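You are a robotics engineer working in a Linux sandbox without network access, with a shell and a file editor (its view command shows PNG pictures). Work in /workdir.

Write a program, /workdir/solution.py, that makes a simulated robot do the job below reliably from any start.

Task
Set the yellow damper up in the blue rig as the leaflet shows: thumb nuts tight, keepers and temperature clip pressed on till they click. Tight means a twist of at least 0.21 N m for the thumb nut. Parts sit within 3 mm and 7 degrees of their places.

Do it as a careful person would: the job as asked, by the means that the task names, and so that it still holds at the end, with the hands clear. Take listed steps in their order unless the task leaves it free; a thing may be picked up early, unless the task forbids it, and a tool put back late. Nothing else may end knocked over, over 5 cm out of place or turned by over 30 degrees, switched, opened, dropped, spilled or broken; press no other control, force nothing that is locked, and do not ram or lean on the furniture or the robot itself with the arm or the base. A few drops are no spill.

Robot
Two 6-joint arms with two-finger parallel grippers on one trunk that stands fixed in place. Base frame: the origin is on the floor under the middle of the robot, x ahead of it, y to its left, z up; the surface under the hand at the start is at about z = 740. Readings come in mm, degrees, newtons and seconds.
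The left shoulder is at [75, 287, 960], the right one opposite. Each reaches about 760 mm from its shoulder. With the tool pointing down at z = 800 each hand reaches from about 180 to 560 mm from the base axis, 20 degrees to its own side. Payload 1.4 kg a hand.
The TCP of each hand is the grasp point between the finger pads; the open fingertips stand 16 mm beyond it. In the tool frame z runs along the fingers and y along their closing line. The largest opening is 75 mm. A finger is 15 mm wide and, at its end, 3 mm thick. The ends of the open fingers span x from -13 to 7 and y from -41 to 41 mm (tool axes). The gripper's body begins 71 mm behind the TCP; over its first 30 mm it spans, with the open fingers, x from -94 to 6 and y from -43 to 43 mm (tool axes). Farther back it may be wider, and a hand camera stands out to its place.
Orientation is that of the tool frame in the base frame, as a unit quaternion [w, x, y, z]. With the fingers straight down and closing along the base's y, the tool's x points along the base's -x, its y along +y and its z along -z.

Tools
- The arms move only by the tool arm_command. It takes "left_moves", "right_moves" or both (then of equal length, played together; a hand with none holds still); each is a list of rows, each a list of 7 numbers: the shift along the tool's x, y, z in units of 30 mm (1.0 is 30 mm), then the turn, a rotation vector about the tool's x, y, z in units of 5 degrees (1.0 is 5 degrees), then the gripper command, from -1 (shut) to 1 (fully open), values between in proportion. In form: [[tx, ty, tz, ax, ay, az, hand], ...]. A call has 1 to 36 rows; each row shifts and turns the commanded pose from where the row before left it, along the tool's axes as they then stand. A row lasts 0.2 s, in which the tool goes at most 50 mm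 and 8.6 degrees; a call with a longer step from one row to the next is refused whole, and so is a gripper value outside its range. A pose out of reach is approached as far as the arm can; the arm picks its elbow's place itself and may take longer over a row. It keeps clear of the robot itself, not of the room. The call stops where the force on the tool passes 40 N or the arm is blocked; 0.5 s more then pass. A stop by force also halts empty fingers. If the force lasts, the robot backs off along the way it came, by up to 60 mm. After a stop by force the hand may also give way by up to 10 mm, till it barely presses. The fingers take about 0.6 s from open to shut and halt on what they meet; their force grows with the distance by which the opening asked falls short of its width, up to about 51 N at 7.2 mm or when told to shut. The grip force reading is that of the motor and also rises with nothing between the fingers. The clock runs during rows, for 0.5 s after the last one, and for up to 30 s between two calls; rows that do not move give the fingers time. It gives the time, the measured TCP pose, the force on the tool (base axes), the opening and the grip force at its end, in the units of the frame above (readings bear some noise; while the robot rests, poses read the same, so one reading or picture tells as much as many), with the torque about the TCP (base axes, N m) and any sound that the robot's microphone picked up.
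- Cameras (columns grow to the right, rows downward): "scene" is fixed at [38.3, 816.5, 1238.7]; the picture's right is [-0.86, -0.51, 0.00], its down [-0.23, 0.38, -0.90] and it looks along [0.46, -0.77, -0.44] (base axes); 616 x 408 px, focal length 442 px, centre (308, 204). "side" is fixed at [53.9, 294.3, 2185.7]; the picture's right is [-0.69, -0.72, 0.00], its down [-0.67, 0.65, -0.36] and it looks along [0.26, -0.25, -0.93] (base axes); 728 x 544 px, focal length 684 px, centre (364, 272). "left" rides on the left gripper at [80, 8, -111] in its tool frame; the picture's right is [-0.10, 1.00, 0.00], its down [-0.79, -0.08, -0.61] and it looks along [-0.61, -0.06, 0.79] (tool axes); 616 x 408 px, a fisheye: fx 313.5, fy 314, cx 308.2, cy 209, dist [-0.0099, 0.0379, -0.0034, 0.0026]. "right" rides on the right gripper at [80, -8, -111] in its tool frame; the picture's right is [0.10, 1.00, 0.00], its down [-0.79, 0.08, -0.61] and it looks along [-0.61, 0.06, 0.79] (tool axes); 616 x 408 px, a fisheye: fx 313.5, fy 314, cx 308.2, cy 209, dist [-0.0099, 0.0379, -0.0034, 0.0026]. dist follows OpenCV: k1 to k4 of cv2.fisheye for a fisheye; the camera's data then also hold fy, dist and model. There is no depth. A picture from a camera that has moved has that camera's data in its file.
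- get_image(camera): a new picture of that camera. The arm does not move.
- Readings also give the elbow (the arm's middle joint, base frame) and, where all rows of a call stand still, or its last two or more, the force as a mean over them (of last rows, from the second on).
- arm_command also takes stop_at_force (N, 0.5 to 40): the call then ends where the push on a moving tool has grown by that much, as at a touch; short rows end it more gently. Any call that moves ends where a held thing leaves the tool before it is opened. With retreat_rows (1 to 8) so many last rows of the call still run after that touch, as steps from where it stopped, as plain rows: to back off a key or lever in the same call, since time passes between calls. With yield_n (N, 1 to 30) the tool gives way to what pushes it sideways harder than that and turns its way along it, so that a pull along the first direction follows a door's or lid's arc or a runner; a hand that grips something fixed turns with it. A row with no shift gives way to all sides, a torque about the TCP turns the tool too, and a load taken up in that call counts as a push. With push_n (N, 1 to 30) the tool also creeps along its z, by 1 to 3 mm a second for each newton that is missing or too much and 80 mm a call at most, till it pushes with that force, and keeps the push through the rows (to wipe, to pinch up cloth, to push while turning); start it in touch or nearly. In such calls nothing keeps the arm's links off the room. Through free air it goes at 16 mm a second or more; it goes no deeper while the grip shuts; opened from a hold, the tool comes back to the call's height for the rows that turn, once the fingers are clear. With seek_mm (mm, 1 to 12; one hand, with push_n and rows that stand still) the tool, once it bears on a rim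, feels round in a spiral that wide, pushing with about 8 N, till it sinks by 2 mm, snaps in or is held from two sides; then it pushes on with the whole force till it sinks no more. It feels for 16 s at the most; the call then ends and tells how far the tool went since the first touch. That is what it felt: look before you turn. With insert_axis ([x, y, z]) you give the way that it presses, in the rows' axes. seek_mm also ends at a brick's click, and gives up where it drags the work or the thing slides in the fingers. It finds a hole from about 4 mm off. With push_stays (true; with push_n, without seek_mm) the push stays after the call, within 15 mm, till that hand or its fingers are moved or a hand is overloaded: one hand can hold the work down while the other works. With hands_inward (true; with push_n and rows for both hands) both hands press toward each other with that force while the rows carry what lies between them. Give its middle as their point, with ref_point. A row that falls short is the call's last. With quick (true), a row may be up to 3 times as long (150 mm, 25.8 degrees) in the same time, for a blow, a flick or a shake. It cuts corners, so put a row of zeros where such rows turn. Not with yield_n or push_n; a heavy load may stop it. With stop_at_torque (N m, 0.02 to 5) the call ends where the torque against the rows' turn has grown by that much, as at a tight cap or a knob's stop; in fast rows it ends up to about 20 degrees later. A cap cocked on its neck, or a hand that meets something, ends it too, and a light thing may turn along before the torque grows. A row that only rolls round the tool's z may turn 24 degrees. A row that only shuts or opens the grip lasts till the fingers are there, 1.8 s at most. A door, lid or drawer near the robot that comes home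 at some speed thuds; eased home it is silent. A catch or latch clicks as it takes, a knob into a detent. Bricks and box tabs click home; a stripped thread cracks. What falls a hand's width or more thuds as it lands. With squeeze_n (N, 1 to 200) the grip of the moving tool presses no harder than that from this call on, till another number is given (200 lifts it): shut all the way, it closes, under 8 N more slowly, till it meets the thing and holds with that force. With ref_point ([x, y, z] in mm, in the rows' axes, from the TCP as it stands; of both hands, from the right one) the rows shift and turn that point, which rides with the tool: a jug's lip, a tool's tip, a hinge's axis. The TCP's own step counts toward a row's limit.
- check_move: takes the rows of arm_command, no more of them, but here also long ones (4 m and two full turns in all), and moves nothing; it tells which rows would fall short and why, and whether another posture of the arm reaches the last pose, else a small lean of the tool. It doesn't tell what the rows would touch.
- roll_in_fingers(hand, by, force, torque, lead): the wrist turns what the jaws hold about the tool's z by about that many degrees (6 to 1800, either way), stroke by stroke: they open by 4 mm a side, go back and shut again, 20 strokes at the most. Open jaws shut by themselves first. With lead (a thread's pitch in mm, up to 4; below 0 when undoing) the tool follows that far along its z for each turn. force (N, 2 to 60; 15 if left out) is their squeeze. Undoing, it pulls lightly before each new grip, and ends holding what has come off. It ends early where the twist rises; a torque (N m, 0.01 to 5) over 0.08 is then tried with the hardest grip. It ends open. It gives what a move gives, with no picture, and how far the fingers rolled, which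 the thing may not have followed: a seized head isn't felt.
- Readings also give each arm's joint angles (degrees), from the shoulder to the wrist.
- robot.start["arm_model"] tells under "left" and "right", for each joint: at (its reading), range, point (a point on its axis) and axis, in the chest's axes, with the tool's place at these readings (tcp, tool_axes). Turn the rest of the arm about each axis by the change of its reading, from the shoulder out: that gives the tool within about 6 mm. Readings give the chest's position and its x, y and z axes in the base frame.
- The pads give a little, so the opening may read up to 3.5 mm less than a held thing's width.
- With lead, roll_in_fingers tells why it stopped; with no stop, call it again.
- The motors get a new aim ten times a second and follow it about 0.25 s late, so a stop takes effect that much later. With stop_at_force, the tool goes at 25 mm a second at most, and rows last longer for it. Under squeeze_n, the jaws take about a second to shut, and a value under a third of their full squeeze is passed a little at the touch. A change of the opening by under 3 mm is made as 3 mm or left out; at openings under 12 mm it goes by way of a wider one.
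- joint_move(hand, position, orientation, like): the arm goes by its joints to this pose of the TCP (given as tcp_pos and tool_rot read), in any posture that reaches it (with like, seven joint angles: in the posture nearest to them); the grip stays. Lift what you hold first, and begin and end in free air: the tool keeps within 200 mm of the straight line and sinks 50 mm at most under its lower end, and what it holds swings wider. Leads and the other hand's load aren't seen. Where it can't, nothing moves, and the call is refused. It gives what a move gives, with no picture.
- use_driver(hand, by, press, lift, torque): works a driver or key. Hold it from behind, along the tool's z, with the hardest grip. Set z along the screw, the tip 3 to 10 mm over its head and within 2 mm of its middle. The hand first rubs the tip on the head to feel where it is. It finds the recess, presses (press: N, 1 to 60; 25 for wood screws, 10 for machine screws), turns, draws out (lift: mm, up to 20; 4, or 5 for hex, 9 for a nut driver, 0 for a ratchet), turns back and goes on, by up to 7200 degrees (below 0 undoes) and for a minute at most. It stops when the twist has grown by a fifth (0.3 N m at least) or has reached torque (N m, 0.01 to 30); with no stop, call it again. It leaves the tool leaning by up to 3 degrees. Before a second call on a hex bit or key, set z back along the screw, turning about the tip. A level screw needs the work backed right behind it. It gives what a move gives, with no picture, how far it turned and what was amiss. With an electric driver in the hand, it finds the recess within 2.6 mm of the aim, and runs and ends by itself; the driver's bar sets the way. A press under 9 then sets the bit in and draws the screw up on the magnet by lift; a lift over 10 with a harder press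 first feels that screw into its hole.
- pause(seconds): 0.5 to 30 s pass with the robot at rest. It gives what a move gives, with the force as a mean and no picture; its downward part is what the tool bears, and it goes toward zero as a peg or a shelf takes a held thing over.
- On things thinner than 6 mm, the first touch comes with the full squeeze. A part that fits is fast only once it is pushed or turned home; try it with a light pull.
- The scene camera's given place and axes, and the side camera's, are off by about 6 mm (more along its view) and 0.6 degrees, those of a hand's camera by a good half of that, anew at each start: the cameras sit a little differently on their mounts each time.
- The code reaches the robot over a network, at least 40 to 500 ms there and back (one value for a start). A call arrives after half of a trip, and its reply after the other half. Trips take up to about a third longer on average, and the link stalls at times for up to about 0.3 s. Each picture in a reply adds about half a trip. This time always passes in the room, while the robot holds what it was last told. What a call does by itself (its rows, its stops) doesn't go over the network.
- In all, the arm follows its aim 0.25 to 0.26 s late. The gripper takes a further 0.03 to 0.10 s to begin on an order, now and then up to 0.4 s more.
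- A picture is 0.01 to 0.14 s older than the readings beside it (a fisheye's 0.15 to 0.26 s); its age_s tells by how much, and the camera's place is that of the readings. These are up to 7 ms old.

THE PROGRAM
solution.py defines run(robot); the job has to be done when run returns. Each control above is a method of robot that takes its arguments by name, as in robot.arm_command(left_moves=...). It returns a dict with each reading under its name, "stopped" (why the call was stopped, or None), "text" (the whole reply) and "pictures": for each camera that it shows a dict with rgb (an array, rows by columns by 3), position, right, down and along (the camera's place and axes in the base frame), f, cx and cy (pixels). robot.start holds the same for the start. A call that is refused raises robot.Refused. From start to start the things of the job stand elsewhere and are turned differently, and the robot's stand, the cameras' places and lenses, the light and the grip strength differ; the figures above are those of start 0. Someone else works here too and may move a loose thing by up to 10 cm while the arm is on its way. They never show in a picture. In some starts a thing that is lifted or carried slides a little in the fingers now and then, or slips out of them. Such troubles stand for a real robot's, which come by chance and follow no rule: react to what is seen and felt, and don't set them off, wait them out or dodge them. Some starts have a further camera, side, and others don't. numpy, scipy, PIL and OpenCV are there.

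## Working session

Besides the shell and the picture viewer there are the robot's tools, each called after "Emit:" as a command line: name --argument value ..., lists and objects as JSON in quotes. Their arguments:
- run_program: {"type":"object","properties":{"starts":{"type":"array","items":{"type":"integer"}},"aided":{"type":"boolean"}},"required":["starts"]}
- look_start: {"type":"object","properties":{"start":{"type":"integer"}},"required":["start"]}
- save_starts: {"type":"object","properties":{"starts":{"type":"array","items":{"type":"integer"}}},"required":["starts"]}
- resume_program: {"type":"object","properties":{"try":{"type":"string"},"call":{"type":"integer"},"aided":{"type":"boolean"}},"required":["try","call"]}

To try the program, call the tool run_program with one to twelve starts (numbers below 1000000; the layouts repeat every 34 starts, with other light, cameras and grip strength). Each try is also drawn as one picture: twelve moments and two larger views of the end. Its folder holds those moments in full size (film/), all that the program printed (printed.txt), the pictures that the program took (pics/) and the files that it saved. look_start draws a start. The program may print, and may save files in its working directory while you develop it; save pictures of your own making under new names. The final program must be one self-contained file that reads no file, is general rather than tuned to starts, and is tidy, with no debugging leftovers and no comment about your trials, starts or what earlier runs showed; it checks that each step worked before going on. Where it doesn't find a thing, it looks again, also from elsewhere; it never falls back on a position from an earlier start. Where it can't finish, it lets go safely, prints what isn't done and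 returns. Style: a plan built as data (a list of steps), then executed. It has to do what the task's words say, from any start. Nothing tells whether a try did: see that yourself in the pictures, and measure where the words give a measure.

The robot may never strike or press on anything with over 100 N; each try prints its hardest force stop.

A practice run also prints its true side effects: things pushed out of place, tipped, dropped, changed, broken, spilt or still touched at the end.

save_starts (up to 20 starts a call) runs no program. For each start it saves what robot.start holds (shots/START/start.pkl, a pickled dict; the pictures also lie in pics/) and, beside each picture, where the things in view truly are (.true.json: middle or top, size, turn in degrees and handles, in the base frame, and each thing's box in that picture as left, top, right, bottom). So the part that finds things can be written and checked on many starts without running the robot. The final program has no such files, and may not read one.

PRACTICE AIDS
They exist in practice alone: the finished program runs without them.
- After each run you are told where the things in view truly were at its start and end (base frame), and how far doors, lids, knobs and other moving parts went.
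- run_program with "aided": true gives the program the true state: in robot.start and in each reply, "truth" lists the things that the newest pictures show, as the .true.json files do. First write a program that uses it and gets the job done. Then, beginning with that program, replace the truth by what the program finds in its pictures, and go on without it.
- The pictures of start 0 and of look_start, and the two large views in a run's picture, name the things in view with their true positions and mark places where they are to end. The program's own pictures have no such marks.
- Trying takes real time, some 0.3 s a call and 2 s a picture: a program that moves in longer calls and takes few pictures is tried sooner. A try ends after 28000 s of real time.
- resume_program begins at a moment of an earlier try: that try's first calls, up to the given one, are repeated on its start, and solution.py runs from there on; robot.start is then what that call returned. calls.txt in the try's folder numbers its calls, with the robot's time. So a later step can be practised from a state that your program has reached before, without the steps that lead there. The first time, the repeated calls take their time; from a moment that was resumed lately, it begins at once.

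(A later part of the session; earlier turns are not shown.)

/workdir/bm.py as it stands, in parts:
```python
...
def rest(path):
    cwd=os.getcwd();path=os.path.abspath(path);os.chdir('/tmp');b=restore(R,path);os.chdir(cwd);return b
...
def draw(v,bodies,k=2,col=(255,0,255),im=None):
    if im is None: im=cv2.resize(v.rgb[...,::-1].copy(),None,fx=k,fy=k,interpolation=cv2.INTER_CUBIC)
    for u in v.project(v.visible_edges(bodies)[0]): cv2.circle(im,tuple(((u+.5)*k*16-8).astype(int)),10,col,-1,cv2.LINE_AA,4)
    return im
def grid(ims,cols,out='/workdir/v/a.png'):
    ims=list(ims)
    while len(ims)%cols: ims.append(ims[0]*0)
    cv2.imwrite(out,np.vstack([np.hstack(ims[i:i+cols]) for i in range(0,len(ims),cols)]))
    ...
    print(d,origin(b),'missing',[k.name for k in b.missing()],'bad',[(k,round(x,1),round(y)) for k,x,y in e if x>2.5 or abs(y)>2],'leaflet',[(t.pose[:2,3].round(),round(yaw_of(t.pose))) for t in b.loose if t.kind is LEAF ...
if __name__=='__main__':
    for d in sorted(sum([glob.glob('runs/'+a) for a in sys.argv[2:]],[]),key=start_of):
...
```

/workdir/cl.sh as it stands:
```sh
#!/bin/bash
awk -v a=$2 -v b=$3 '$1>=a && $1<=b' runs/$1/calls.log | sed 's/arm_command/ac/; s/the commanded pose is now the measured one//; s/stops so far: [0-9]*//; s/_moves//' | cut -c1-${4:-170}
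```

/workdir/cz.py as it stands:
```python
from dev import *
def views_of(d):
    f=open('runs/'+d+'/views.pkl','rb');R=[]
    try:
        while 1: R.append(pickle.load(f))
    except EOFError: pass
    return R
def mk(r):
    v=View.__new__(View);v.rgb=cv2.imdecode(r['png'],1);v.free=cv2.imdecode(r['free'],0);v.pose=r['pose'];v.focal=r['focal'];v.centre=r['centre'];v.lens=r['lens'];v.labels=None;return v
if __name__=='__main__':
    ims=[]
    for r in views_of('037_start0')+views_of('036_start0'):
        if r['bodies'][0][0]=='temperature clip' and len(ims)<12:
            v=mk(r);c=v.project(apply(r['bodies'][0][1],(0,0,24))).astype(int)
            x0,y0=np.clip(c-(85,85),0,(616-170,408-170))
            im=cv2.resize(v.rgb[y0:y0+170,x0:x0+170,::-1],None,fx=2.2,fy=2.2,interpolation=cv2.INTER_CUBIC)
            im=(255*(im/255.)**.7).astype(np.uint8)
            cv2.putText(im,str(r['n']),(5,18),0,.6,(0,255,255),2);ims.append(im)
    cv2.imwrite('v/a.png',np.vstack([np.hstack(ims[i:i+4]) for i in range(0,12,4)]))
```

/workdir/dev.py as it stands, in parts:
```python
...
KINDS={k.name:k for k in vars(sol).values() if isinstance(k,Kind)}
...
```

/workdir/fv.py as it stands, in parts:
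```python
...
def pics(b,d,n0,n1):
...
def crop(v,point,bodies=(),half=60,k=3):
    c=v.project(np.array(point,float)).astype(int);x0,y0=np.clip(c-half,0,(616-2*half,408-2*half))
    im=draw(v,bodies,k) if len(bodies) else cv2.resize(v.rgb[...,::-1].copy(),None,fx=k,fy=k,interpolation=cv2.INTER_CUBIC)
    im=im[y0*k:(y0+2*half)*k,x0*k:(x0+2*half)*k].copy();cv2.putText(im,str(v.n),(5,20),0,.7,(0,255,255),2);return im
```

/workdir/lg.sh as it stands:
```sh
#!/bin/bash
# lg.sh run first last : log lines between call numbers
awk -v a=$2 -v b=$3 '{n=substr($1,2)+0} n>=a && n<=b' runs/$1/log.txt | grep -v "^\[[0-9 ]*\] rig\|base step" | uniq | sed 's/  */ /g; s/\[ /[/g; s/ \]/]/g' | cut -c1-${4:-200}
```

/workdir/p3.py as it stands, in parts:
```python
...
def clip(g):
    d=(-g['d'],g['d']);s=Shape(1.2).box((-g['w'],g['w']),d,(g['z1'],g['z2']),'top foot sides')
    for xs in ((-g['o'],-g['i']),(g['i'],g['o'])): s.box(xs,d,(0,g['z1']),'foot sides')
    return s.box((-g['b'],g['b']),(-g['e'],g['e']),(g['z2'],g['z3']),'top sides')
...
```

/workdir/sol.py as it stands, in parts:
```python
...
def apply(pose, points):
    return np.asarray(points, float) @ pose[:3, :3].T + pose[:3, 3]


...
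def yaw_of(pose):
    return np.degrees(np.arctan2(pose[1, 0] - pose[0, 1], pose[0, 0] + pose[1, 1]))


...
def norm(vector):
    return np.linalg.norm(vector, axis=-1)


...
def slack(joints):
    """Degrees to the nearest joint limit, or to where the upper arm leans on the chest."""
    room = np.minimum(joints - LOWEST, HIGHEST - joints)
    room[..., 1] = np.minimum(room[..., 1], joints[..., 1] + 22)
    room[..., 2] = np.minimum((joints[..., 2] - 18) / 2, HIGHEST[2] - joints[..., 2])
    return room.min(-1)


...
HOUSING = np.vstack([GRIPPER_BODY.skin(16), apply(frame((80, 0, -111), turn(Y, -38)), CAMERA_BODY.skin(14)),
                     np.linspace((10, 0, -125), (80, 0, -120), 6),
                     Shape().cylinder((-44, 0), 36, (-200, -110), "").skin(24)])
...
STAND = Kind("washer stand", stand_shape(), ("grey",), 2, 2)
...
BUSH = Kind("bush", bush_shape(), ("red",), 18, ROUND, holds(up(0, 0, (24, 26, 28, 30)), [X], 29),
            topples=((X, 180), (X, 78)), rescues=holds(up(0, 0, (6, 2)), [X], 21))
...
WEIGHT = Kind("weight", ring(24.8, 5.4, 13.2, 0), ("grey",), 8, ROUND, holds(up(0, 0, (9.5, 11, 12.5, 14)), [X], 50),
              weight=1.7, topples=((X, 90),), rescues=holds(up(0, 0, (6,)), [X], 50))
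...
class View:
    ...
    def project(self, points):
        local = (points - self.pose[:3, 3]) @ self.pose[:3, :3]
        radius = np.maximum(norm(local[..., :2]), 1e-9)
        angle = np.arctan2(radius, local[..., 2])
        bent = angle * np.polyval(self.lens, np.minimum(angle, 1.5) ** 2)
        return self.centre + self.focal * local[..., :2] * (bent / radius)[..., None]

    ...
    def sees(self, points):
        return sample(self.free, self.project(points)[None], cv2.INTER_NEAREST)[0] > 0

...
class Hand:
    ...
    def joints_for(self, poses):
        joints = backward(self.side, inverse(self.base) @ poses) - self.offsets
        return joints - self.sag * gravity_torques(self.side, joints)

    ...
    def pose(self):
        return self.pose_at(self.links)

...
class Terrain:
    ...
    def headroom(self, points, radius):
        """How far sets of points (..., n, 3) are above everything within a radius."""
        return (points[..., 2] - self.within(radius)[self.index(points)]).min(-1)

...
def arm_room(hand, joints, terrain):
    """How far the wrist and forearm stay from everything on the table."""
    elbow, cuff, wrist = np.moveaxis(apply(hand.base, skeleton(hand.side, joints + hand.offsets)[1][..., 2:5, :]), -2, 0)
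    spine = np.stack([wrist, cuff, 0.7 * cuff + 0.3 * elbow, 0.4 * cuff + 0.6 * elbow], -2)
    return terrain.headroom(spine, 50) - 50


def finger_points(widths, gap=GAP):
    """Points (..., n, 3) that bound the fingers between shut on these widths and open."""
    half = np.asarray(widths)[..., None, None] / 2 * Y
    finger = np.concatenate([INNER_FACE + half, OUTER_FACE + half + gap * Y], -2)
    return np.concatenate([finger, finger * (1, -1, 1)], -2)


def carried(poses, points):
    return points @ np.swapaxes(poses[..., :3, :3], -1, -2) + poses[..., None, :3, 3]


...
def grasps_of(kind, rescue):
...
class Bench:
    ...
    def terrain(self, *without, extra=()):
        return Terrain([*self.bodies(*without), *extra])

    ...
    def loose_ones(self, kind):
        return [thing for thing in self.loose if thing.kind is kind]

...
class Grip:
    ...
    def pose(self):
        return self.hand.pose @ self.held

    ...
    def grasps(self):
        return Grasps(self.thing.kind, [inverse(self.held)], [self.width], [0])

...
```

View /workdir/runs/047_start104/film.png

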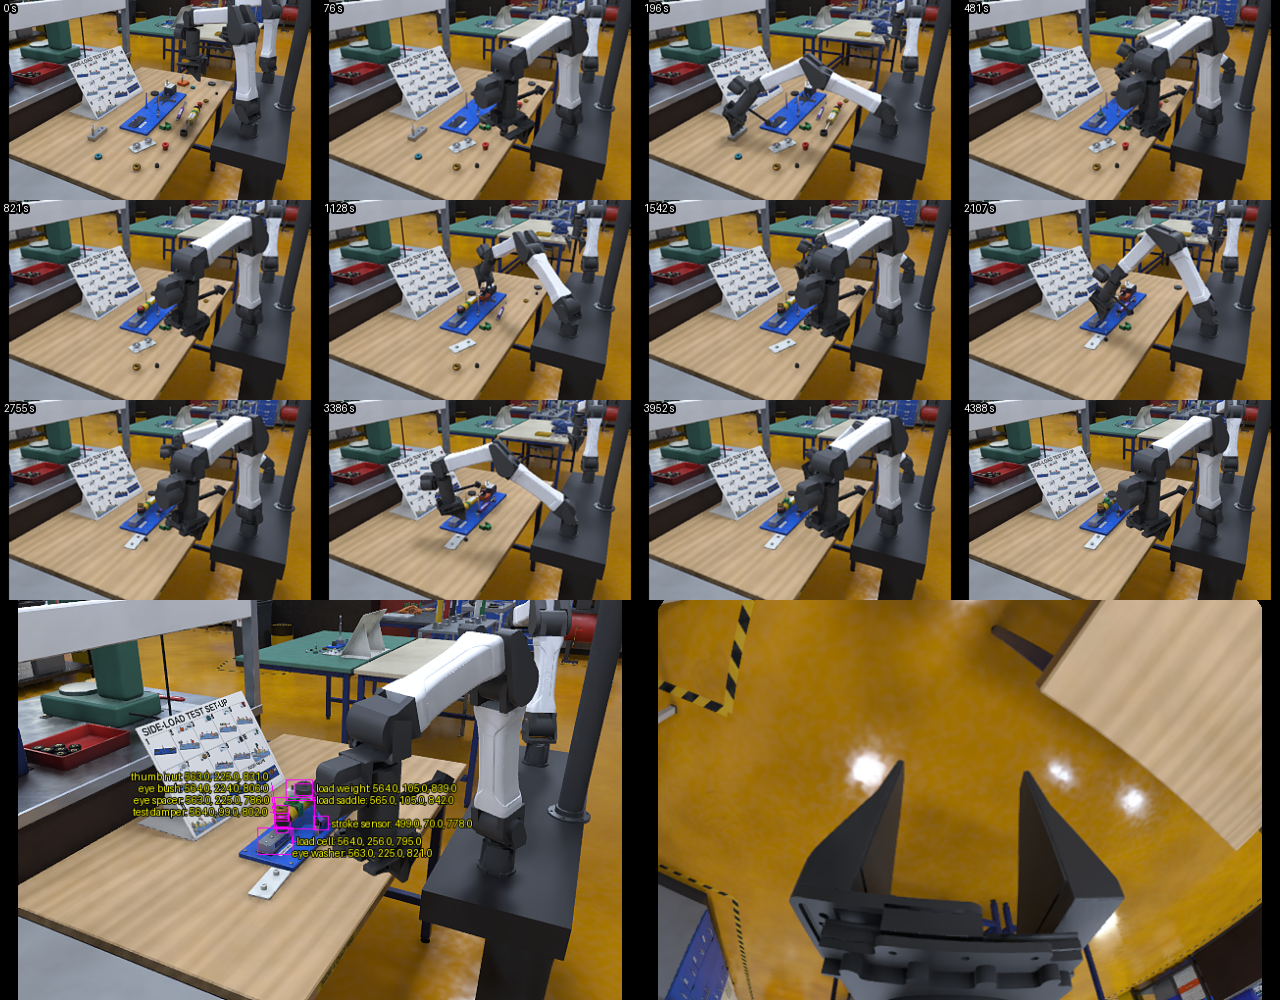

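```bash
cd /workdir && ./cl.sh 047_start104 1094 1107 190; cat > t_v.py <<'E'
from fv import *
d='047_start104';b=rest('runs/%s/c13.pkl'%d);s=b.loose_ones(STAND)[0];print(s.pose[:3,3],yaw_of(s.pose))
ims=[]
for n0,n1 in ((600,620),(1021,1040),(1041,1053),(1094,1104),(1105,1115),(1116,1136)):
    P=s.pose[:3,3]
    V=[v for v in pics(b,d,n0,n1) if v.sees(P[None])[0]];V.sort(key=lambda v:norm(v.pose[:3,3]-P))
    if V: ims.append(crop(V[0],P,[s.body],170,1))
grid(ims,3)
E
python t_v.py
```

```text
1095 joint_move 2001.2 left [496.9, 160.6, 837.9] F[-0.6, -0.3, -0.5] T[0.01, -0.01, 0.0] w25.3 {} 
1096 ac 2005.5 left [382.4, 398.3, 789.0] F[0.4, -0.4, 1.3] T[-0.04, 0.04, 0.07] w25.3 {'left': 18} 
1097 pause 2006.6 right [176.0, -548.4, 960.3] F[-0.5, 0.7, -1.2] T[-0.03, -0.04, 0.03] w26.2 {'seconds': 0.5} 
1099 ac 2008.3 left [388.3, 404.3, 777.0] F[-1.3, -1.8, 1.7] T[-0.02, 0.05, 0.07] w25.3 {'left': 5} 
1100 ac 2009.8 left [389.9, 403.3, 778.5] F[-1.5, -1.5, 2.1] T[0.02, 0.06, 0.03] w25.3 {'left': 5} 
1101 ac 2011.4 left [388.8, 402.7, 777.5] F[-1.0, -1.2, 1.8] T[0.05, -0.03, 0.01] w25.3 {'left': 5} 
1102 ac 2013.0 left [392.5, 400.3, 764.4] F[-1.4, -0.3, 1.3] T[0.0, 0.04, -0.06] w25.3 {'left': 5} 
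1103 ac 2014.5 left [394.7, 400.4, 765.3] F[-1.4, -0.5, 2.2] T[0.01, 0.06, -0.01] w25.3 {'left': 5} 
1104 ac 2015.7 left [396.9, 401.0, 767.1] F[-1.1, -0.4, 1.9] T[0.01, 0.01, -0.01] w0.0 {'left': 2} 
1105 ac 2017.0 left [396.9, 401.0, 767.0] F[-1.3, 0.6, 2.9] T[-0.02, 0.02, -0.08] w26.0 {'left': 3} 
1106 ac 2018.2 left [396.9, 401.3, 767.2] F[0.5, 0.7, 0.1] T[0.01, 0.01, -0.02] w26.0 {'left': 3} 
1107 ac 2019.3 left [396.9, 401.3, 767.2] F[-0.6, 0.4, 1.2] T[0.03, 0.0, 0.01] w26.0 {'left': 3} 
[-109.77  322.46   -0.  ] 155.59311036130697
```

View /workdir/v/a.png

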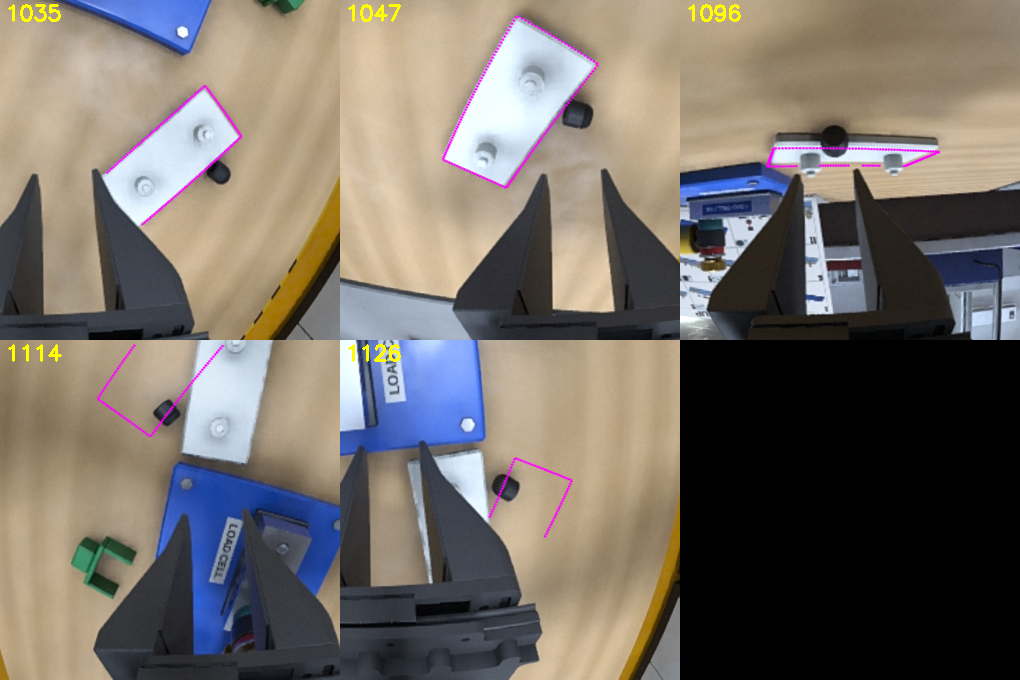

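```bash
cd /workdir && cat > t_r.py <<'E'
from bm import *
def audit(hand,grasps,pose,terrain):
    tools=(pose@grasps.poses).reshape(-1,4,4);w=np.tile(grasps.widths,len(grasps.poses))
    k=(tools[:,2,2]<-0.1)&(np.abs(tools[:,2,1])<0.8);tools,w=tools[k],w[k]
    j=hand.joints_for(tools);s=slack(j);k=s>0;tools,w,j,s=tools[k],w[k],j[k],s[k]
    if not len(tools): return print('none')
    H=terrain.headroom(carried(tools,HOUSING),6);H0=terrain.headroom(carried(tools,HOUSING),1.5);A=arm_room(hand,j,terrain);F=terrain.headroom(carried(tools,finger_points(w)),0)
    m=np.min([s-3,H0-3,(A-5)/3,(F-1.2)*3],0)
    for i in np.argsort(-m)[:4]: print(hand.name,'slack %.1f H6 %.1f H1 %.1f arm %.1f F %.1f zz %.2f roll %.2f'%(s[i],H[i],H0[i],A[i],F[i],tools[i,2,2],tools[i,2,1]),j[i].round())
for d,c,kind in (('047_start104',17,WEIGHT),('047_start110',7,BUSH)):
    b=rest('runs/%s/c%d.pkl'%(d,c));t=b.loose_ones(kind)[0];T=b.terrain(t);print(d)
    for h in b.hands: audit(h,grasps_of(kind,True),t.pose,T)
E
python t_r.py
```

```text
047_start104
left slack 3.3 H6 -49.3 H1 -47.7 arm -3.1 F -20.3 zz -0.50 roll 0.00 [ 38.  89.  25.   5. 110.  12.]
left slack 3.2 H6 -50.8 H1 -49.2 arm -4.6 F -21.8 zz -0.50 roll 0.00 [ 38.  89.  24.   5. 110.  12.]
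left slack 3.0 H6 -52.3 H1 -50.7 arm -6.1 F -23.3 zz -0.50 roll 0.00 [ 38.  89.  24.   5. 110.  12.]
left slack 2.9 H6 -53.8 H1 -52.2 arm -7.6 F -24.8 zz -0.50 roll 0.00 [ 38.  90.  24.   5. 110.  12.]
right slack 6.9 H6 -1.3 H1 -1.3 arm 71.5 F 1.7 zz -0.77 roll -0.00 [ 16.  79.  32.  32.  73. -24.]
right slack 6.9 H6 -2.8 H1 -2.8 arm 70.0 F 0.2 zz -0.77 roll -0.00 [ 16.  79.  32.  32.  73. -24.]
right slack 7.0 H6 -4.3 H1 -4.3 arm 68.5 F -1.3 zz -0.77 roll -0.00 [ 16.  80.  32.  32.  73. -24.]
right slack 7.0 H6 -5.8 H1 -5.8 arm 67.0 F -2.8 zz -0.77 roll -0.00 [ 16.  80.  32.  32.  73. -24.]
047_start110
left slack 6.9 H6 -3.1 H1 3.0 arm 41.1 F -0.1 zz -0.80 roll 0.00 [ 31.  79.  32.  37. 110.  30.]
left slack 15.2 H6 -13.4 H1 -13.4 arm 34.1 F -0.1 zz -0.74 roll 0.00 [ 32.  72.  48.  22. 113.  29.]
left slack 14.8 H6 -9.0 H1 6.4 arm 40.5 F -4.4 zz -0.82 roll -0.25 [27. 71. 48. 25. 93. 31.]
left slack 13.5 H6 -47.6 H1 -13.4 arm 31.1 F -4.4 zz -0.59 roll 0.25 [ 37.  76.  45.  20. 132.  23.]
right slack 7.2 H6 -3.1 H1 3.0 arm 41.5 F -0.1 zz -0.80 roll 0.00 [ 32.  79.  32.  34. 105.  23.]
right slack 15.7 H6 -13.4 H1 -13.4 arm 34.4 F -0.1 zz -0.74 roll 0.00 [ 32.  72.  49.  19. 107.  22.]
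right slack 30.2 H6 -47.6 H1 -13.4 arm 30.8 F -4.4 zz -0.59 roll 0.25 [ 30.  62.  78. -16.  98.  25.]
right slack 11.6 H6 -14.7 H1 -14.7 arm 60.6 F -4.4 zz -0.82 roll 0.25 [27. 75. 41. 27. 87. 24.]
```

```bash
cd /workdir && grep -n "STEP 6" runs/047_start110/log.txt | cut -c1-80; ./lg.sh 047_start110 796 1150 250 | grep -v "candidate" | head -60
```

```text
292:[764 1881] STEP 6 FAILED cpu 501.14 [([514.0, 274.0, 806.0], 59.0, 0, [793.0
[796 1974] over [2.13 1.68 4.84 -0.42 0.67 0.15] [-0.38 -0.21 -1.]
[801 1983] == washer on the load cell pin left 5.31 32 True 0.00 pitch 0.00 at [0. 0. 6.] [-69.92 378.14 18.93]
[805 1990] pick look step [-0.01 -0.17 -0.01 0. 0. 0.] sup 0.16 n 143 0.08
[811 2004] pick look step [-1.1 -0.53 0.02 0. -0. 0.] sup 0.34 n 152 0.05
[825 2028] shut 29.40 32 [1.53 -0.43 2.28 0.15 -0.36 0.]
[830 2037] held step [-0.03 -0.05 0. 0.07 0.02 0.] sup 0.17 n 110
[830 2037] SETBACK it isn't to be made out in the fingers
[836 2048] held step [-0.17 0.02 -0.09 0. -0. -0.] sup 0.10 n 110
[837 2051] over [0.49 -0.29 3.14 0.02 0.25 0.05] [-0.38 -0.19 -1.]
[842 2059] == washer on the load cell pin left 5.31 32 True 0.00 pitch -0.00 at [0. 0. 6.] [-71.4 377.09 18.95]
[846 2068] pick look step [-0.12 0.26 0.05 -0. -0. -0.] sup 0.10 n 137 0.11
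[852 2079] pick look step [-0.7 -1.15 -0.13 0. -0. -0.] sup 0.20 n 149 0.07
[856 2087] shut 2.50 32 [3.25 -4.34 -0.73 -0.76 -0.34 -0.17]
[857 2088] SETBACK the fingers didn't shut on it as they should
[888 2137] closer [-87.52 316.96 10.04] 0.00 3
[888 2137] made out [(array([-76.44, 332.07, 10.04]), 0, 0.31), (array([-83.36, 323.41, 10.04]), 0, 0.27)]
[979 2311] closer [41.18 -219.96 16.04] 0.00 3
[979 2311] made out []
[979 2311] again washer [(array([-70.6 , 316.81, 21.04]), 0)] [([451.0, 515.0, 756.0], -103.0, 90, [734.0, 778.0]), ([432.0, 450.0, 760.0], -76.0, 5, [757.0, 764.0])]
[979 2311] == washer on the load cell pin left 4.82 32 True 0.00 pitch -0.00 at [0. 0. 6.] [-70.6 316.81 19.]
[985 2328] pick look step [-2.08 -4.51 0.04 -0. -0. -0.] sup 0.15 n 149 0.08
[991 2337] pick look step [-4.8 1.34 -0.05 -0. -0. -0.] sup 0.17 n 156 0.02
[991 2337] SETBACK it isn't where it was
[1019 2382] closer [-87.69 320.29 10.04] 0.00 3
[1019 2382] made out []
[1110 2557] closer [40.2 -220.95 16.04] 0.00 3
[1110 2557] made out []
[1126 2597] closer [-32.47 201.59 16.04] 0.00 3
[1126 2597] made out []
[1126 2597] again washer [] [([451.0, 515.0, 756.0], -103.0, 90, [734.0, 778.0]), ([432.0, 450.0, 760.0], -76.0, 5, [757.0, 764.0])]
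```

```bash
cd /workdir && grep "again\|SETBACK\|made out\|aside\|==\|shut" runs/047_start100/log.txt | awk -F'[][ ]' '$2>700' | sed 's/  */ /g; s/array//g' | cut -c1-250 | head -70
```

```text
[710 1302] shut 28.90 30 [-0.27 0.44 -0.1 0.24 0.08 -0.07]
[817 1535] == thumb nut tight on the crosshead pin left 10.84 30 True 60.00 pitch 9.00 at [ 0. 0. 11.5] [ 22.62 229.81 21.77]
[827 1555] SETBACK it isn't where it was
[843 1575] again thumb nut [(([ 78.67, 258.7 , 7.96]), 0)] [([587.0, 335.0, 755.0], -68.0, 90, [734.0, 777.0]), ([513.0, 225.0, 831.0], -123.0, 0, [823.0, 839.0])]
[843 1575] == thumb nut tight on the crosshead pin left 7.34 30 True 75.00 pitch 35.00 at [ 0. 0. 11.5] [ 78.67 258.7 0. ]
[851 1589] shut 30.10 30 [ 1.16 -0.05 -1.17 0.19 -0.51 -0.06]
[1021 1887] SETBACK it wouldn't go on
[1036 1911] == thumb nut tight on the crosshead pin left 9.82 30 True 75.00 pitch 35.00 at [ 0. 0. 13.] [ 79.98 258.55 0.38]
[1046 1926] SETBACK it isn't where it was
[1074 1979] made out [(([ 74.74, 265.59, 14.8 ]), 90, 0.37), (([ 74.98, 264.85, 12.78]), 51, 0.28), (([ 75.54, 262.16, 14.8 ]), 90, 0.24), (([ 81.27, 265.32, 12.78]), 51, 0.24), (([ 79.71, 263.2 , 12.78]), 51, 0.23), (([ 84.89, 261.68, 7.96]), 0, 0.2
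[1074 1979] again thumb nut [(([ 74.74, 265.59, 14.8 ]), 90)] [([585.0, 341.0, 755.0], -68.0, 90, [736.0, 773.0]), ([513.0, 225.0, 831.0], -123.0, 0, [823.0, 839.0])]
[1074 1979] == thumb nut tight on the crosshead pin left 83.47 30 False 15.00 pitch 45.00 at [ 0. 0. 10.] [ 82.36 267.89 14.8 ]
[1088 2031] shut 29.40 30 [ 0.97 0.16 -0.14 -0.18 -0.01 0.12]
[1103 2059] SETBACK it had to be tipped over
[1131 2101] made out [(([-180.08, 80.49, 7.54]), 180, 0.43), (([-181.5 , 80.13, 7.96]), 0, 0.31), (([-178.67, 80.61, 12.78]), 51, 0.24)]
[1131 2101] again thumb nut [(([-180.08, 80.49, 7.54]), 180)] [([334.0, 158.0, 748.0], 154.0, 180, [740.0, 756.0]), ([513.0, 225.0, 831.0], -123.0, 0, [823.0, 839.0])]
[1131 2101] == thumb nut tight on the crosshead pin right 162.09 30 False 15.00 pitch 50.00 at [0. 0. 3.5] [-180.08 80.49 15.5 ]
[1145 2155] shut 28.50 30 [ 0.8 1.17 0.97 0.15 -0.3 -0.16]
[1159 2181] SETBACK it had to be tipped over
[1188 2222] made out [(([-241.51, -161.07, 14.8 ]), 90, 0.4)]
[1188 2222] again thumb nut [(([-241.51, -161.07, 14.8 ]), 90)] [([272.0, -83.0, 755.0], 50.0, 90, [736.0, 775.0]), ([513.0, 225.0, 831.0], -123.0, 0, [823.0, 839.0])]
[1188 2222] == thumb nut tight on the crosshead pin right 104.27 30 False 15.00 pitch 0.00 at [ 0. 0. 10.] [-235.38 -166.15 14.8 ]
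[1197 2266] shut 29.20 30 [-0.51 0.35 -0.84 -0.06 0.14 0.28]
[1210 2288] SETBACK it had to be tipped over
[1242 2348] made out [(([-177.93, 75.12, 7.96]), 0, 0.54), (([-175.72, 75.98, 12.78]), 51, 0.29), (([-177.21, 74.09, 12.78]), 51, 0.28), (([-178.88, 75.75, 12.78]), 51, 0.23), (([-179.54, 74.12, 12.78]), 51, 0.23)]
[1242 2348] again thumb nut [(([-177.93, 75.12, 7.96]), 0)] [([337.0, 153.0, 748.0], 6.0, 0, [740.0, 756.0]), ([513.0, 225.0, 831.0], -123.0, 0, [823.0, 839.0])]
[1242 2348] == thumb nut tight on the crosshead pin right 5.11 30 True 120.00 pitch 30.00 at [-0. -0. 11.5] [-177.93 75.12 -0. ]
[1258 2384] shut 29.40 30 [ 1.3 -0.53 0.08 -0.18 -0.12 -0.08]
[1362 2609] == sensor on its studs left 15.26 16 True 0.00 pitch 0.00 at [ 0. 5. 10.] [-122.13 40.43 -0. ]
[1384 2654] shut 15.10 16 [ 0.03 -0.26 0.35 0.05 -0.51 -0.09]
[1411 2698] == keeper on the left stud left 6.09 16 True 0.00 pitch 20.00 at [ 0. 0. 14.] [ 54.38 342.9 0. ]
[1421 2718] shut 14.80 16 [ 0.42 -0.15 -0.1 -0.23 -0.16 0.05]
[1425 2721] SETBACK forced drop
[1457 2772] made out [(([ 21.28, 262.32, 7.78]), 90, 0.62), (([ 18.06, 263.91, 7.78]), 90, 0.44), (([ 18.76, 261.29, 9.34]), 180, 0.31), (([ 20.37, 264.25, 7.78]), 90, 0.32), (([ 19.22, 263.28, 8.48]), 32, 0.42), (([ 18.73, 262.13, 5.04]), 72, 0.39)]
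[1457 2772] again keeper [(([-138.47, -357.3 , 5.36]), 0), (([ 21.28, 262.32, 7.78]), 90)] [([534.0, 341.0, 748.0], 63.0, 90, [737.0, 759.0])]
[1457 2772] == keeper on the left stud right 19.34 16 False 0.00 pitch 5.00 at [0. 0. 9.5] [-138.47 -357.3 0. ]
[1466 2794] shut 14.80 16 [ 0.35 0.72 0.42 -0.06 0.03 -0.19]
[1477 2811] == keeper on the left stud left 5.17 16 True 0.00 pitch 20.00 at [ 0. 0. 14.] [-157.96 -77.63 0. ]
[1490 2840] shut 14.80 16 [ 0.46 -0.43 -0.11 0.21 0.1 0.11]
[1519 2882] SETBACK no hand could take it
[1535 2938] again keeper [(([ 19.39, 262.98, 5.36]), 0)] [([534.0, 341.0, 748.0], 63.0, 90, [737.0, 759.0])]
[1535 2938] == keeper on the right stud left 10.64 16 True 0.00 pitch 20.00 at [ 0. 0. 14.] [ 19.39 262.98 0. ]
[1548 2974] SETBACK it isn't where it was
[1564 2999] again keeper [(([ 20.76, 261.67, 5.36]), 0)] [([534.0, 341.0, 748.0], 63.0, 90, [737.0, 759.0])]
[1564 2999] == keeper on the right stud left 14.21 16 True 0.00 pitch -5.00 at [0. 0. 9.5] [ 20.76 261.67 0. ]
[1587 3038] shut 14.20 16 [ 2.17 1.62 -0.14 -1.54 -1. 0.08]
[1617 3089] SETBACK it didn't click
[1665 3197] made out [(([ 2.64, -152.03, 21.78]), 90, 0.27), (([ -1.99, -151.66, 21.78]), 90, 0.26), (([ 16.02, -156.87, 19.36]), 0, 0.31), (([ 15.83, -153.87, 23.34]), 180, 0.24)]
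[1677 3217] made out [(([ 42.65, -233.37, 19.36]), 0, 0.0), (([ 34.23, -231.43, 23.34]), 180, 0.0), (([ 34.55, -233.87, 21.78]), 90, 0.0)]
[1765 3380] made out [(([-233.39, -191.03, 7.78]), 90, 0.5), (([-230. , -191.21, 7.78]), 90, 0.45), (([-232.63, -193.67, 7.78]), 90, 0.36), (([-232.31, -189.43, 7.78]), 90, 0.35), (([-230.53, -190.92, 5.36]), 0, 0.34), (([-232.38, -191.81, 9.34]), 18
[1765 3380] again keeper [(([-233.39, -191.03, 7.78]), 90)] [([283.0, -114.0, 748.0], -102.0, 87, [737.0, 759.0])]
[1765 3380] == keeper on the right stud right 23.95 16 True 0.00 pitch -35.00 at [ 0. 4.5 12.5] [-238.73 -190.52 7.78]
[1775 3400] shut 14.20 16 [-1.6 0.3 -1.14 -0.11 0.61 0.08]
[1795 3432] == temperature clip on the green band left 47.14 45.40 False 0.00 pitch -10.00 at [ 0. 2. 24.] [-236.17 87.1 9.8 ]
[1805 3461] shut 44.90 45.40 [ 0.23 -0.08 -0.07 -0.17 -0.12 -0.02]
[1819 3484] == temperature clip on the green band left 29.05 24.00 False 0.00 pitch -35.00 at [ 0. 4. 44.] [-148.46 101.2 9.8 ]
[1832 3515] shut 23.10 24.00 [ 0.64 0.97 -0.13 0.32 0.03 -0. ]
[1843 3536] == temperature clip on the green band left 7.48 24.00 True 0.00 pitch 25.00 at [ 0. 0. 44.] [-161.32 -159.77 -0. ]
[1852 3549] shut 23.20 24.00 [ 1.14 -0.88 -0.21 0.24 -0.58 0.13]
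[1879 3589] == saddle on its posts right 6.22 9.60 True 0.00 pitch 35.00 at [ 0. 0. 25.] [ -60.2 -308.47 -0. ]
[1888 3611] shut 8.80 9.60 [ 1.08 0.04 0.19 0. -0.23 0.27]
[1932 3677] == first weight on the saddle right 43.84 50 True 0.00 pitch 50.00 at [ 0. 0. 12.5] [ 244.99 -296.73 -0. ]
[1950 3711] shut 48.00 50 [-0.33 -0.14 -3.64 -0.11 0.33 0.29]
[2110 3941] SETBACK it wouldn't go on
[2127 3976] again weight [(([-230.84, -393.16, 7.52]), 0), (([-0.35, 27.79, 99.08]), 0)] [([284.0, -315.0, 747.0], 31.0, 0, [740.0, 754.0]), ([515.0, 105.0, 839.0], -148.0, 0, [832.0, 846.0])]
[2127 3976] == first weight on the saddle left 3.33 50 True 0.00 pitch 25.22 at [0. 0. 9.5] [-0.32 27.79 91.56]
[2134 3987] shut 48.90 50 [ 0.03 -0.62 0.44 -0.17 0.16 -0.16]
[2140 3994] == second weight on the saddle right 8.06 50 True 0.00 pitch 35.00 at [ 0. 0. 12.5] [-230.84 -393.16 0. ]
[2151 4018] shut 48.40 50 [ 0.24 -0.75 -0.76 -0.04 0.29 -0.03]
```

```bash
cd /workdir && ./lg.sh 047_start110 764 797 250 | grep -v "candidate" | head -20; cat > t_v.py <<'E'
from bm import *
from cz import views_of,mk
import sys
def sheet(d,n0,n1,half=45,k=3,cols=5,tags=('held','pick look','after')):
    ims=[]
    for r in views_of(d):
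        if n0<=r['n']<=n1 and r['tag'] in tags:
            v=mk(r);name,p=r['bodies'][0];s=KINDS[name].shape;c=v.project(apply(p,s.middle)).astype(int);x0,y0=np.clip(c-half,0,(616-2*half,408-2*half))
            im=draw(v,[(s,p)],k)[y0*k:(y0+2*half)*k,x0*k:(x0+2*half)*k].copy();cv2.putText(im,'%d %s %.2f'%(r['n'],r['tag'][:4],r['support']),(5,20),0,.6,(0,255,255),2);ims.append(im)
    grid(ims[:15],cols)
if __name__=='__main__': sheet(sys.argv[1],*map(int,sys.argv[2:]))
E
python t_v.py 047_start110 764 995 50 2 5
```

```text
[764 1881] closer [119.33 -125.57 13.23] 78.00 3
[764 1881] made out [(array([119.36, -117.04, 13.23]), 78, 0.46), (array([132.95, -118.29, 13.23]), 78, 0.29), (array([123.06, -117.86, 10.22]), 180, 0.23), (array([123.06, -117.86, 10.22]), 180, 0.23)]
[764 1881] again bush [(array([119.36, -117.04, 13.23]), 78)] [([514.0, 274.0, 806.0], 59.0, 0, [793.0, 820.0]), ([631.0, 11.0, 753.0], -14.0, 77, [735.0, 771.0])]
[764 1881] SETBACK no hand could take it
[764 1881] STEP 6 FAILED cpu 501.14 [([514.0, 274.0, 806.0], 59.0, 0, [793.0, 820.0]), ([631.0, 11.0, 753.0], -14.0, 77, [735.0, 771.0])]
[764 1881] checkpoint c7
[764 1881] == washer on the load cell pin left 4.78 32 True 0.00 pitch -0.00 at [0. 0. 6.] [-71.75 376.76 19.]
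[768 1920] pick look step [-0.06 -0.1 -0.07 -0. 0. -0.] sup 0.30 n 141 0.09
[775 1933] shut 29.80 32 [0.5 0.23 0.01 -0.1 -0.29 -0.08]
[780 1944] held step [-0.83 0.17 3.1 2.78 0.62 0.] sup 0.59 n 103
[780 1944] SETBACK it has slid too far in the fingers
[786 1956] held step [-0.3 -0.01 -0.11 0.27 -0.43 -0.01] sup 0.36 n 103
[796 1974] over [2.13 1.68 4.84 -0.42 0.67 0.15] [-0.38 -0.21 -1.]
```

View /workdir/v/a.png

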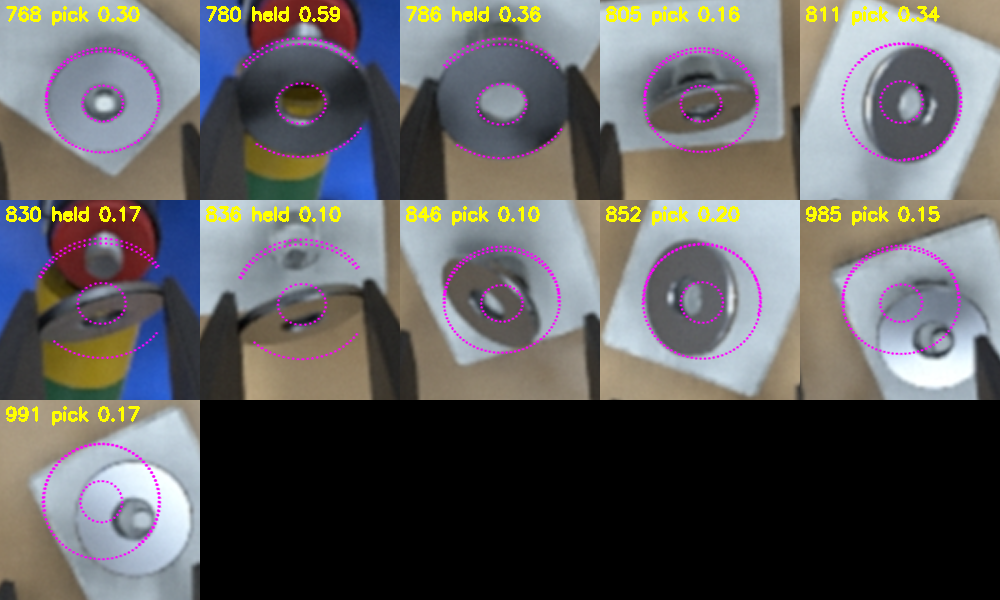

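```bash
cd /workdir && ./lg.sh 047_start100 1932 2112 170 | head -34; ./cl.sh 047_start100 1938 1953 170;  grep -n "hand's way" runs/047_*/log.txt | cut -c1-80; grep -n "weight" runs/047_start101/log.txt | cut -c1-160
```

```text
[1932 3677] after step [0.31 -0.15 0.2 0.03 0.05 -0.1] sup 0.58 n 278 [0.58, 0.58, 0.21, 0.23, 0.22, 0.18, 0.17, 0.18, 0.17]
[1932 3677] there 0.58 0.07 0.95
[1932 3677] STEP 15 ok cpu 1.78 [([515.0, 105.0, 842.0], -90.0, 0, [820.0, 865.0])]
[1932 3677] checkpoint c16
[1932 3677] == first weight on the saddle right 43.84 50 True 0.00 pitch 50.00 at [0. 0. 12.5] [244.99 -296.73 -0.]
[1936 3687] pick look step [0.18 -0.51 -0.66 0. -0. 0.] sup 0.65 n 241 0.00
[1950 3711] shut 48.00 50 [-0.33 -0.14 -3.64 -0.11 0.33 0.29]
[1955 3720] held step [-0.18 -0.11 -0.1 -0.04 -0.09 0.] sup 0.63 n 148
[1959 3725] held step [-0.23 -0.17 -1.83 -2.98 2.74 0.02] sup 0.71 n 153
[1962 3730] over [-0.11 0.46 3.43 -0.01 0.26 0.19] [-0.09 -0.09 -1.]
[1964 3733] dipped 0.92 [-1.06 0.44 32.08 -0.08 0.53 0.35] [-1. -1.1 0.8]
[1967 3736] held step [-0.3 -0.26 -1.46 -3.14 2.74 0.03] sup 0.75 n 149
[1980 3757] over [0.16 -0.32 6.47 -0.35 -0.78 1.02] [-0.08 -0.08 -1.]
[1982 3760] dipped 1.44 [0.61 0.39 31.56 -0.45 -0.58 1.1] [-2.3 -1.1 0.2]
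[1985 3763] held step [-0.26 -0.28 -1.45 -3.14 2.74 -0.06] sup 0.75 n 149
[1992 3774] over [0.13 0.33 4.13 -0.11 0.12 -0.37] [-0.08 -0.08 -1.]
[1994 3777] dipped 1.33 [2.54 2.6 31.67 0.23 -0.16 -0.42] [-3.1 -2.2 -0.1]
[1997 3780] held step [-0.4 -0.35 -1.41 -2.99 2.88 0.02] sup 0.78 n 149
[2005 3793] over [0.1 0.31 3.41 0.02 -0.2 0.37] [-0.09 -0.09 -1.]
[2007 3796] dipped 1.34 [2.72 2.52 31.66 0.41 -0.64 0.38] [-3.5 -1.6 0.6]
[2010 3798] held step [-0.06 -0.07 -1.35 -2.94 2.91 -0.03] sup 0.76 n 149
[2015 3807] over [0.31 0.23 4.74 0.09 -0.12 0.23] [-0.08 -0.08 -1.]
[2017 3810] dipped 1.08 [1.24 0.96 31.92 -0.08 -0.25 0.31] [-1.2 -2. 0.4]
[2020 3812] held step [-0.48 -0.49 -1.35 -2.94 2.9 -0.03] sup 0.77 n 148
[2033 3834] over [-0.24 -0.73 4.3 0.38 0.2 -1.07] [-0.08 -0.08 -1.]
[2035 3837] dipped 2.66 [-1.4 -1.71 30.34 -0.04 0.79 -1.14] [-2.9 -2.7 1.5]
[2038 3840] held step [-0.44 -0.37 -1.33 -2.91 2.93 0.03] sup 0.78 n 149
[2046 3853] over [-0.05 0.05 2.99 -0.73 -0.11 0.79] [-0.08 -0.09 -1.]
[2048 3856] dipped 1.48 [-0.53 -0.39 31.52 -1.01 0.22 0.8] [-4. -2. 1.4]
[2051 3858] held step [-0.17 -0.29 0.57 0.71 -0.34 0.02] sup 0.65 n 146
[2053 3861] over [0.51 0.49 3.75 0.18 0.09 -0.48] [-0.09 -0.09 -1.]
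[2055 3864] dipped -0.09 [2.43 2.42 33.09 0.3 -0.2 -0.54] [-4.1 -4.6 0.8]
[2058 3866] held step [-1.33 -1.15 -1.1 -2.85 2.93 -0.02] sup 0.84 n 147
[2061 3872] over [0.35 0.31 3.88 0.14 0.41 0.21] [-0.09 -0.09 -1.]
1938 ac 3690.4 right [745.9, -220.6, 783.2] F[-8.2, -0.3, 0.9] T[0.01, -0.05, 0.02] w59.8 {'right': 5} 
1939 ac 3692.4 right [753.8, -220.0, 771.6] F[-9.3, -1.7, 1.0] T[0.03, -0.06, -0.02] w59.8 {'right': 6} 
1940 ac 3694.0 right [752.8, -219.9, 765.4] F[-2.8, -0.4, 3.1] T[0.12, 0.02, 0.03] w59.8 {'right': 5} 
1941 ac 3695.6 right [752.9, -219.8, 765.7] F[0.2, -0.6, 1.8] T[0.04, -0.05, -0.01] w59.8 {'right': 5} 
1942 ac 3697.3 right [753.6, -219.6, 768.1] F[-0.4, 0.0, 0.0] T[0.0, 0.0, -0.04] w59.8 {'right': 5} 
1943 ac 3698.9 right [751.2, -220.1, 766.9] F[-2.4, -0.7, 0.1] T[-0.01, -0.04, -0.02] w59.8 {'right': 5} 
1944 ac 3700.8 right [752.8, -219.9, 765.6] F[1.0, 0.0, 1.1] T[0.05, 0.09, 0.04] w59.8 {'right': 5} 
1945 ac 3702.4 right [753.6, -219.5, 766.0] F[2.5, 0.0, 3.8] T[0.12, 0.11, 0.12] w59.8 {'right': 5} 
1946 ac 3704.1 right [753.2, -219.4, 766.0] F[-1.8, -0.1, 0.3] T[0.06, -0.04, 0.0] w59.8 {'right': 5} 
1947 ac 3705.7 right [756.0, -221.3, 778.6] F[-3.3, -0.3, 0.7] T[0.04, -0.05, 0.01] w59.8 {'right': 5} 
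1948 ac 3707.3 right [752.9, -220.6, 771.2] F[1.1, 0.1, 0.3] T[-0.02, 0.01, -0.01] w59.8 {'right': 5} 
1949 ac 3709.0 right [750.6, -220.0, 765.7] F[2.0, 0.6, 0.9] T[0.03, 0.0, -0.06] w59.8 {'right': 5} 
1950 ac 3710.7 right [752.7, -219.8, 765.8] F[-4.5, -0.7, 1.7] T[-0.06, -0.07, 0.0] w48.0 {'right': 2} 
1951 ac 3712.8 right [741.2, -221.0, 787.5] F[7.9, 1.6, -2.9] T[-0.04, 0.05, -0.03] w48.0 {'right': 7} 
1952 joint_move 3713.7 right [741.0, -221.3, 787.6] F[4.9, 0.1, -3.4] T[0.0, 0.0, -0.05] w48.0 {} 
1953 ac 3719.2 right [505.2, 111.3, 912.5] F[3.7, 3.1, -1.9] T[-0.05, 0.05, -0.06] w48.0 {'right': 24} 
runs/047_start103/log.txt:454:[1236 2520] SETBACK something is in the hand's way
runs/047_start106/log.txt:565:[1469 3217] SETBACK something is in the hand's way
464:[1245 2361] == first weight on the saddle right 18.63 50 True 0.00 pitch 50.00 at [ 0.   0.  12.5] [ 213.28 -356.48   -0.  ]
474:[1280 2428] == first weight on the saddle right 24.52 50 True 0.00 pitch 50.00 at [ 0.   0.  12.5] [ 216.48 -354.81   -0.08]
478:[1318 2485] candidate weight [ 198.8  -272.26    7.52] 0.00 -0.00 0.84 0.66
483:[1330 2502] candidate weight [ 197.61 -272.53    7.52] 0.00 0.00 0.76 0.47
485:[1330 2502] again weight [(array([ -88.86, -491.46,    7.52]), 0), (array([ 197.6 , -272.54,    7.52]), 0)] [([426.0, -314.0, 747.0], 137.0, 0, [740.0, 754.
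486:[1330 2502] == first weight on the saddle right 29.86 50 True 0.00 pitch 50.00 at [ 0.   0.  12.5] [ 197.6  -272.54    0.  ]
560:[1535 2808] == first weight on the saddle right 19.18 50 True 0.00 pitch 55.00 at [ 0.  0. 14.] [ 199.17 -271.34    0.71]
617:[1655 2982] == second weight on the saddle right 16.87 50 False 0.00 pitch 15.00 at [ 0.  0. 11.] [ -88.86 -491.46    0.  ]
622:[1676 3020] == second weight on the saddle left 2.68 50 True 0.00 pitch 20.00 at [ 0.  0. 11.] [-158.34 -157.8     0.  ]
```

```bash
cd /workdir && python t_v.py 047_start100 1932 2030 90 1 5
```

```text
(no output)
```

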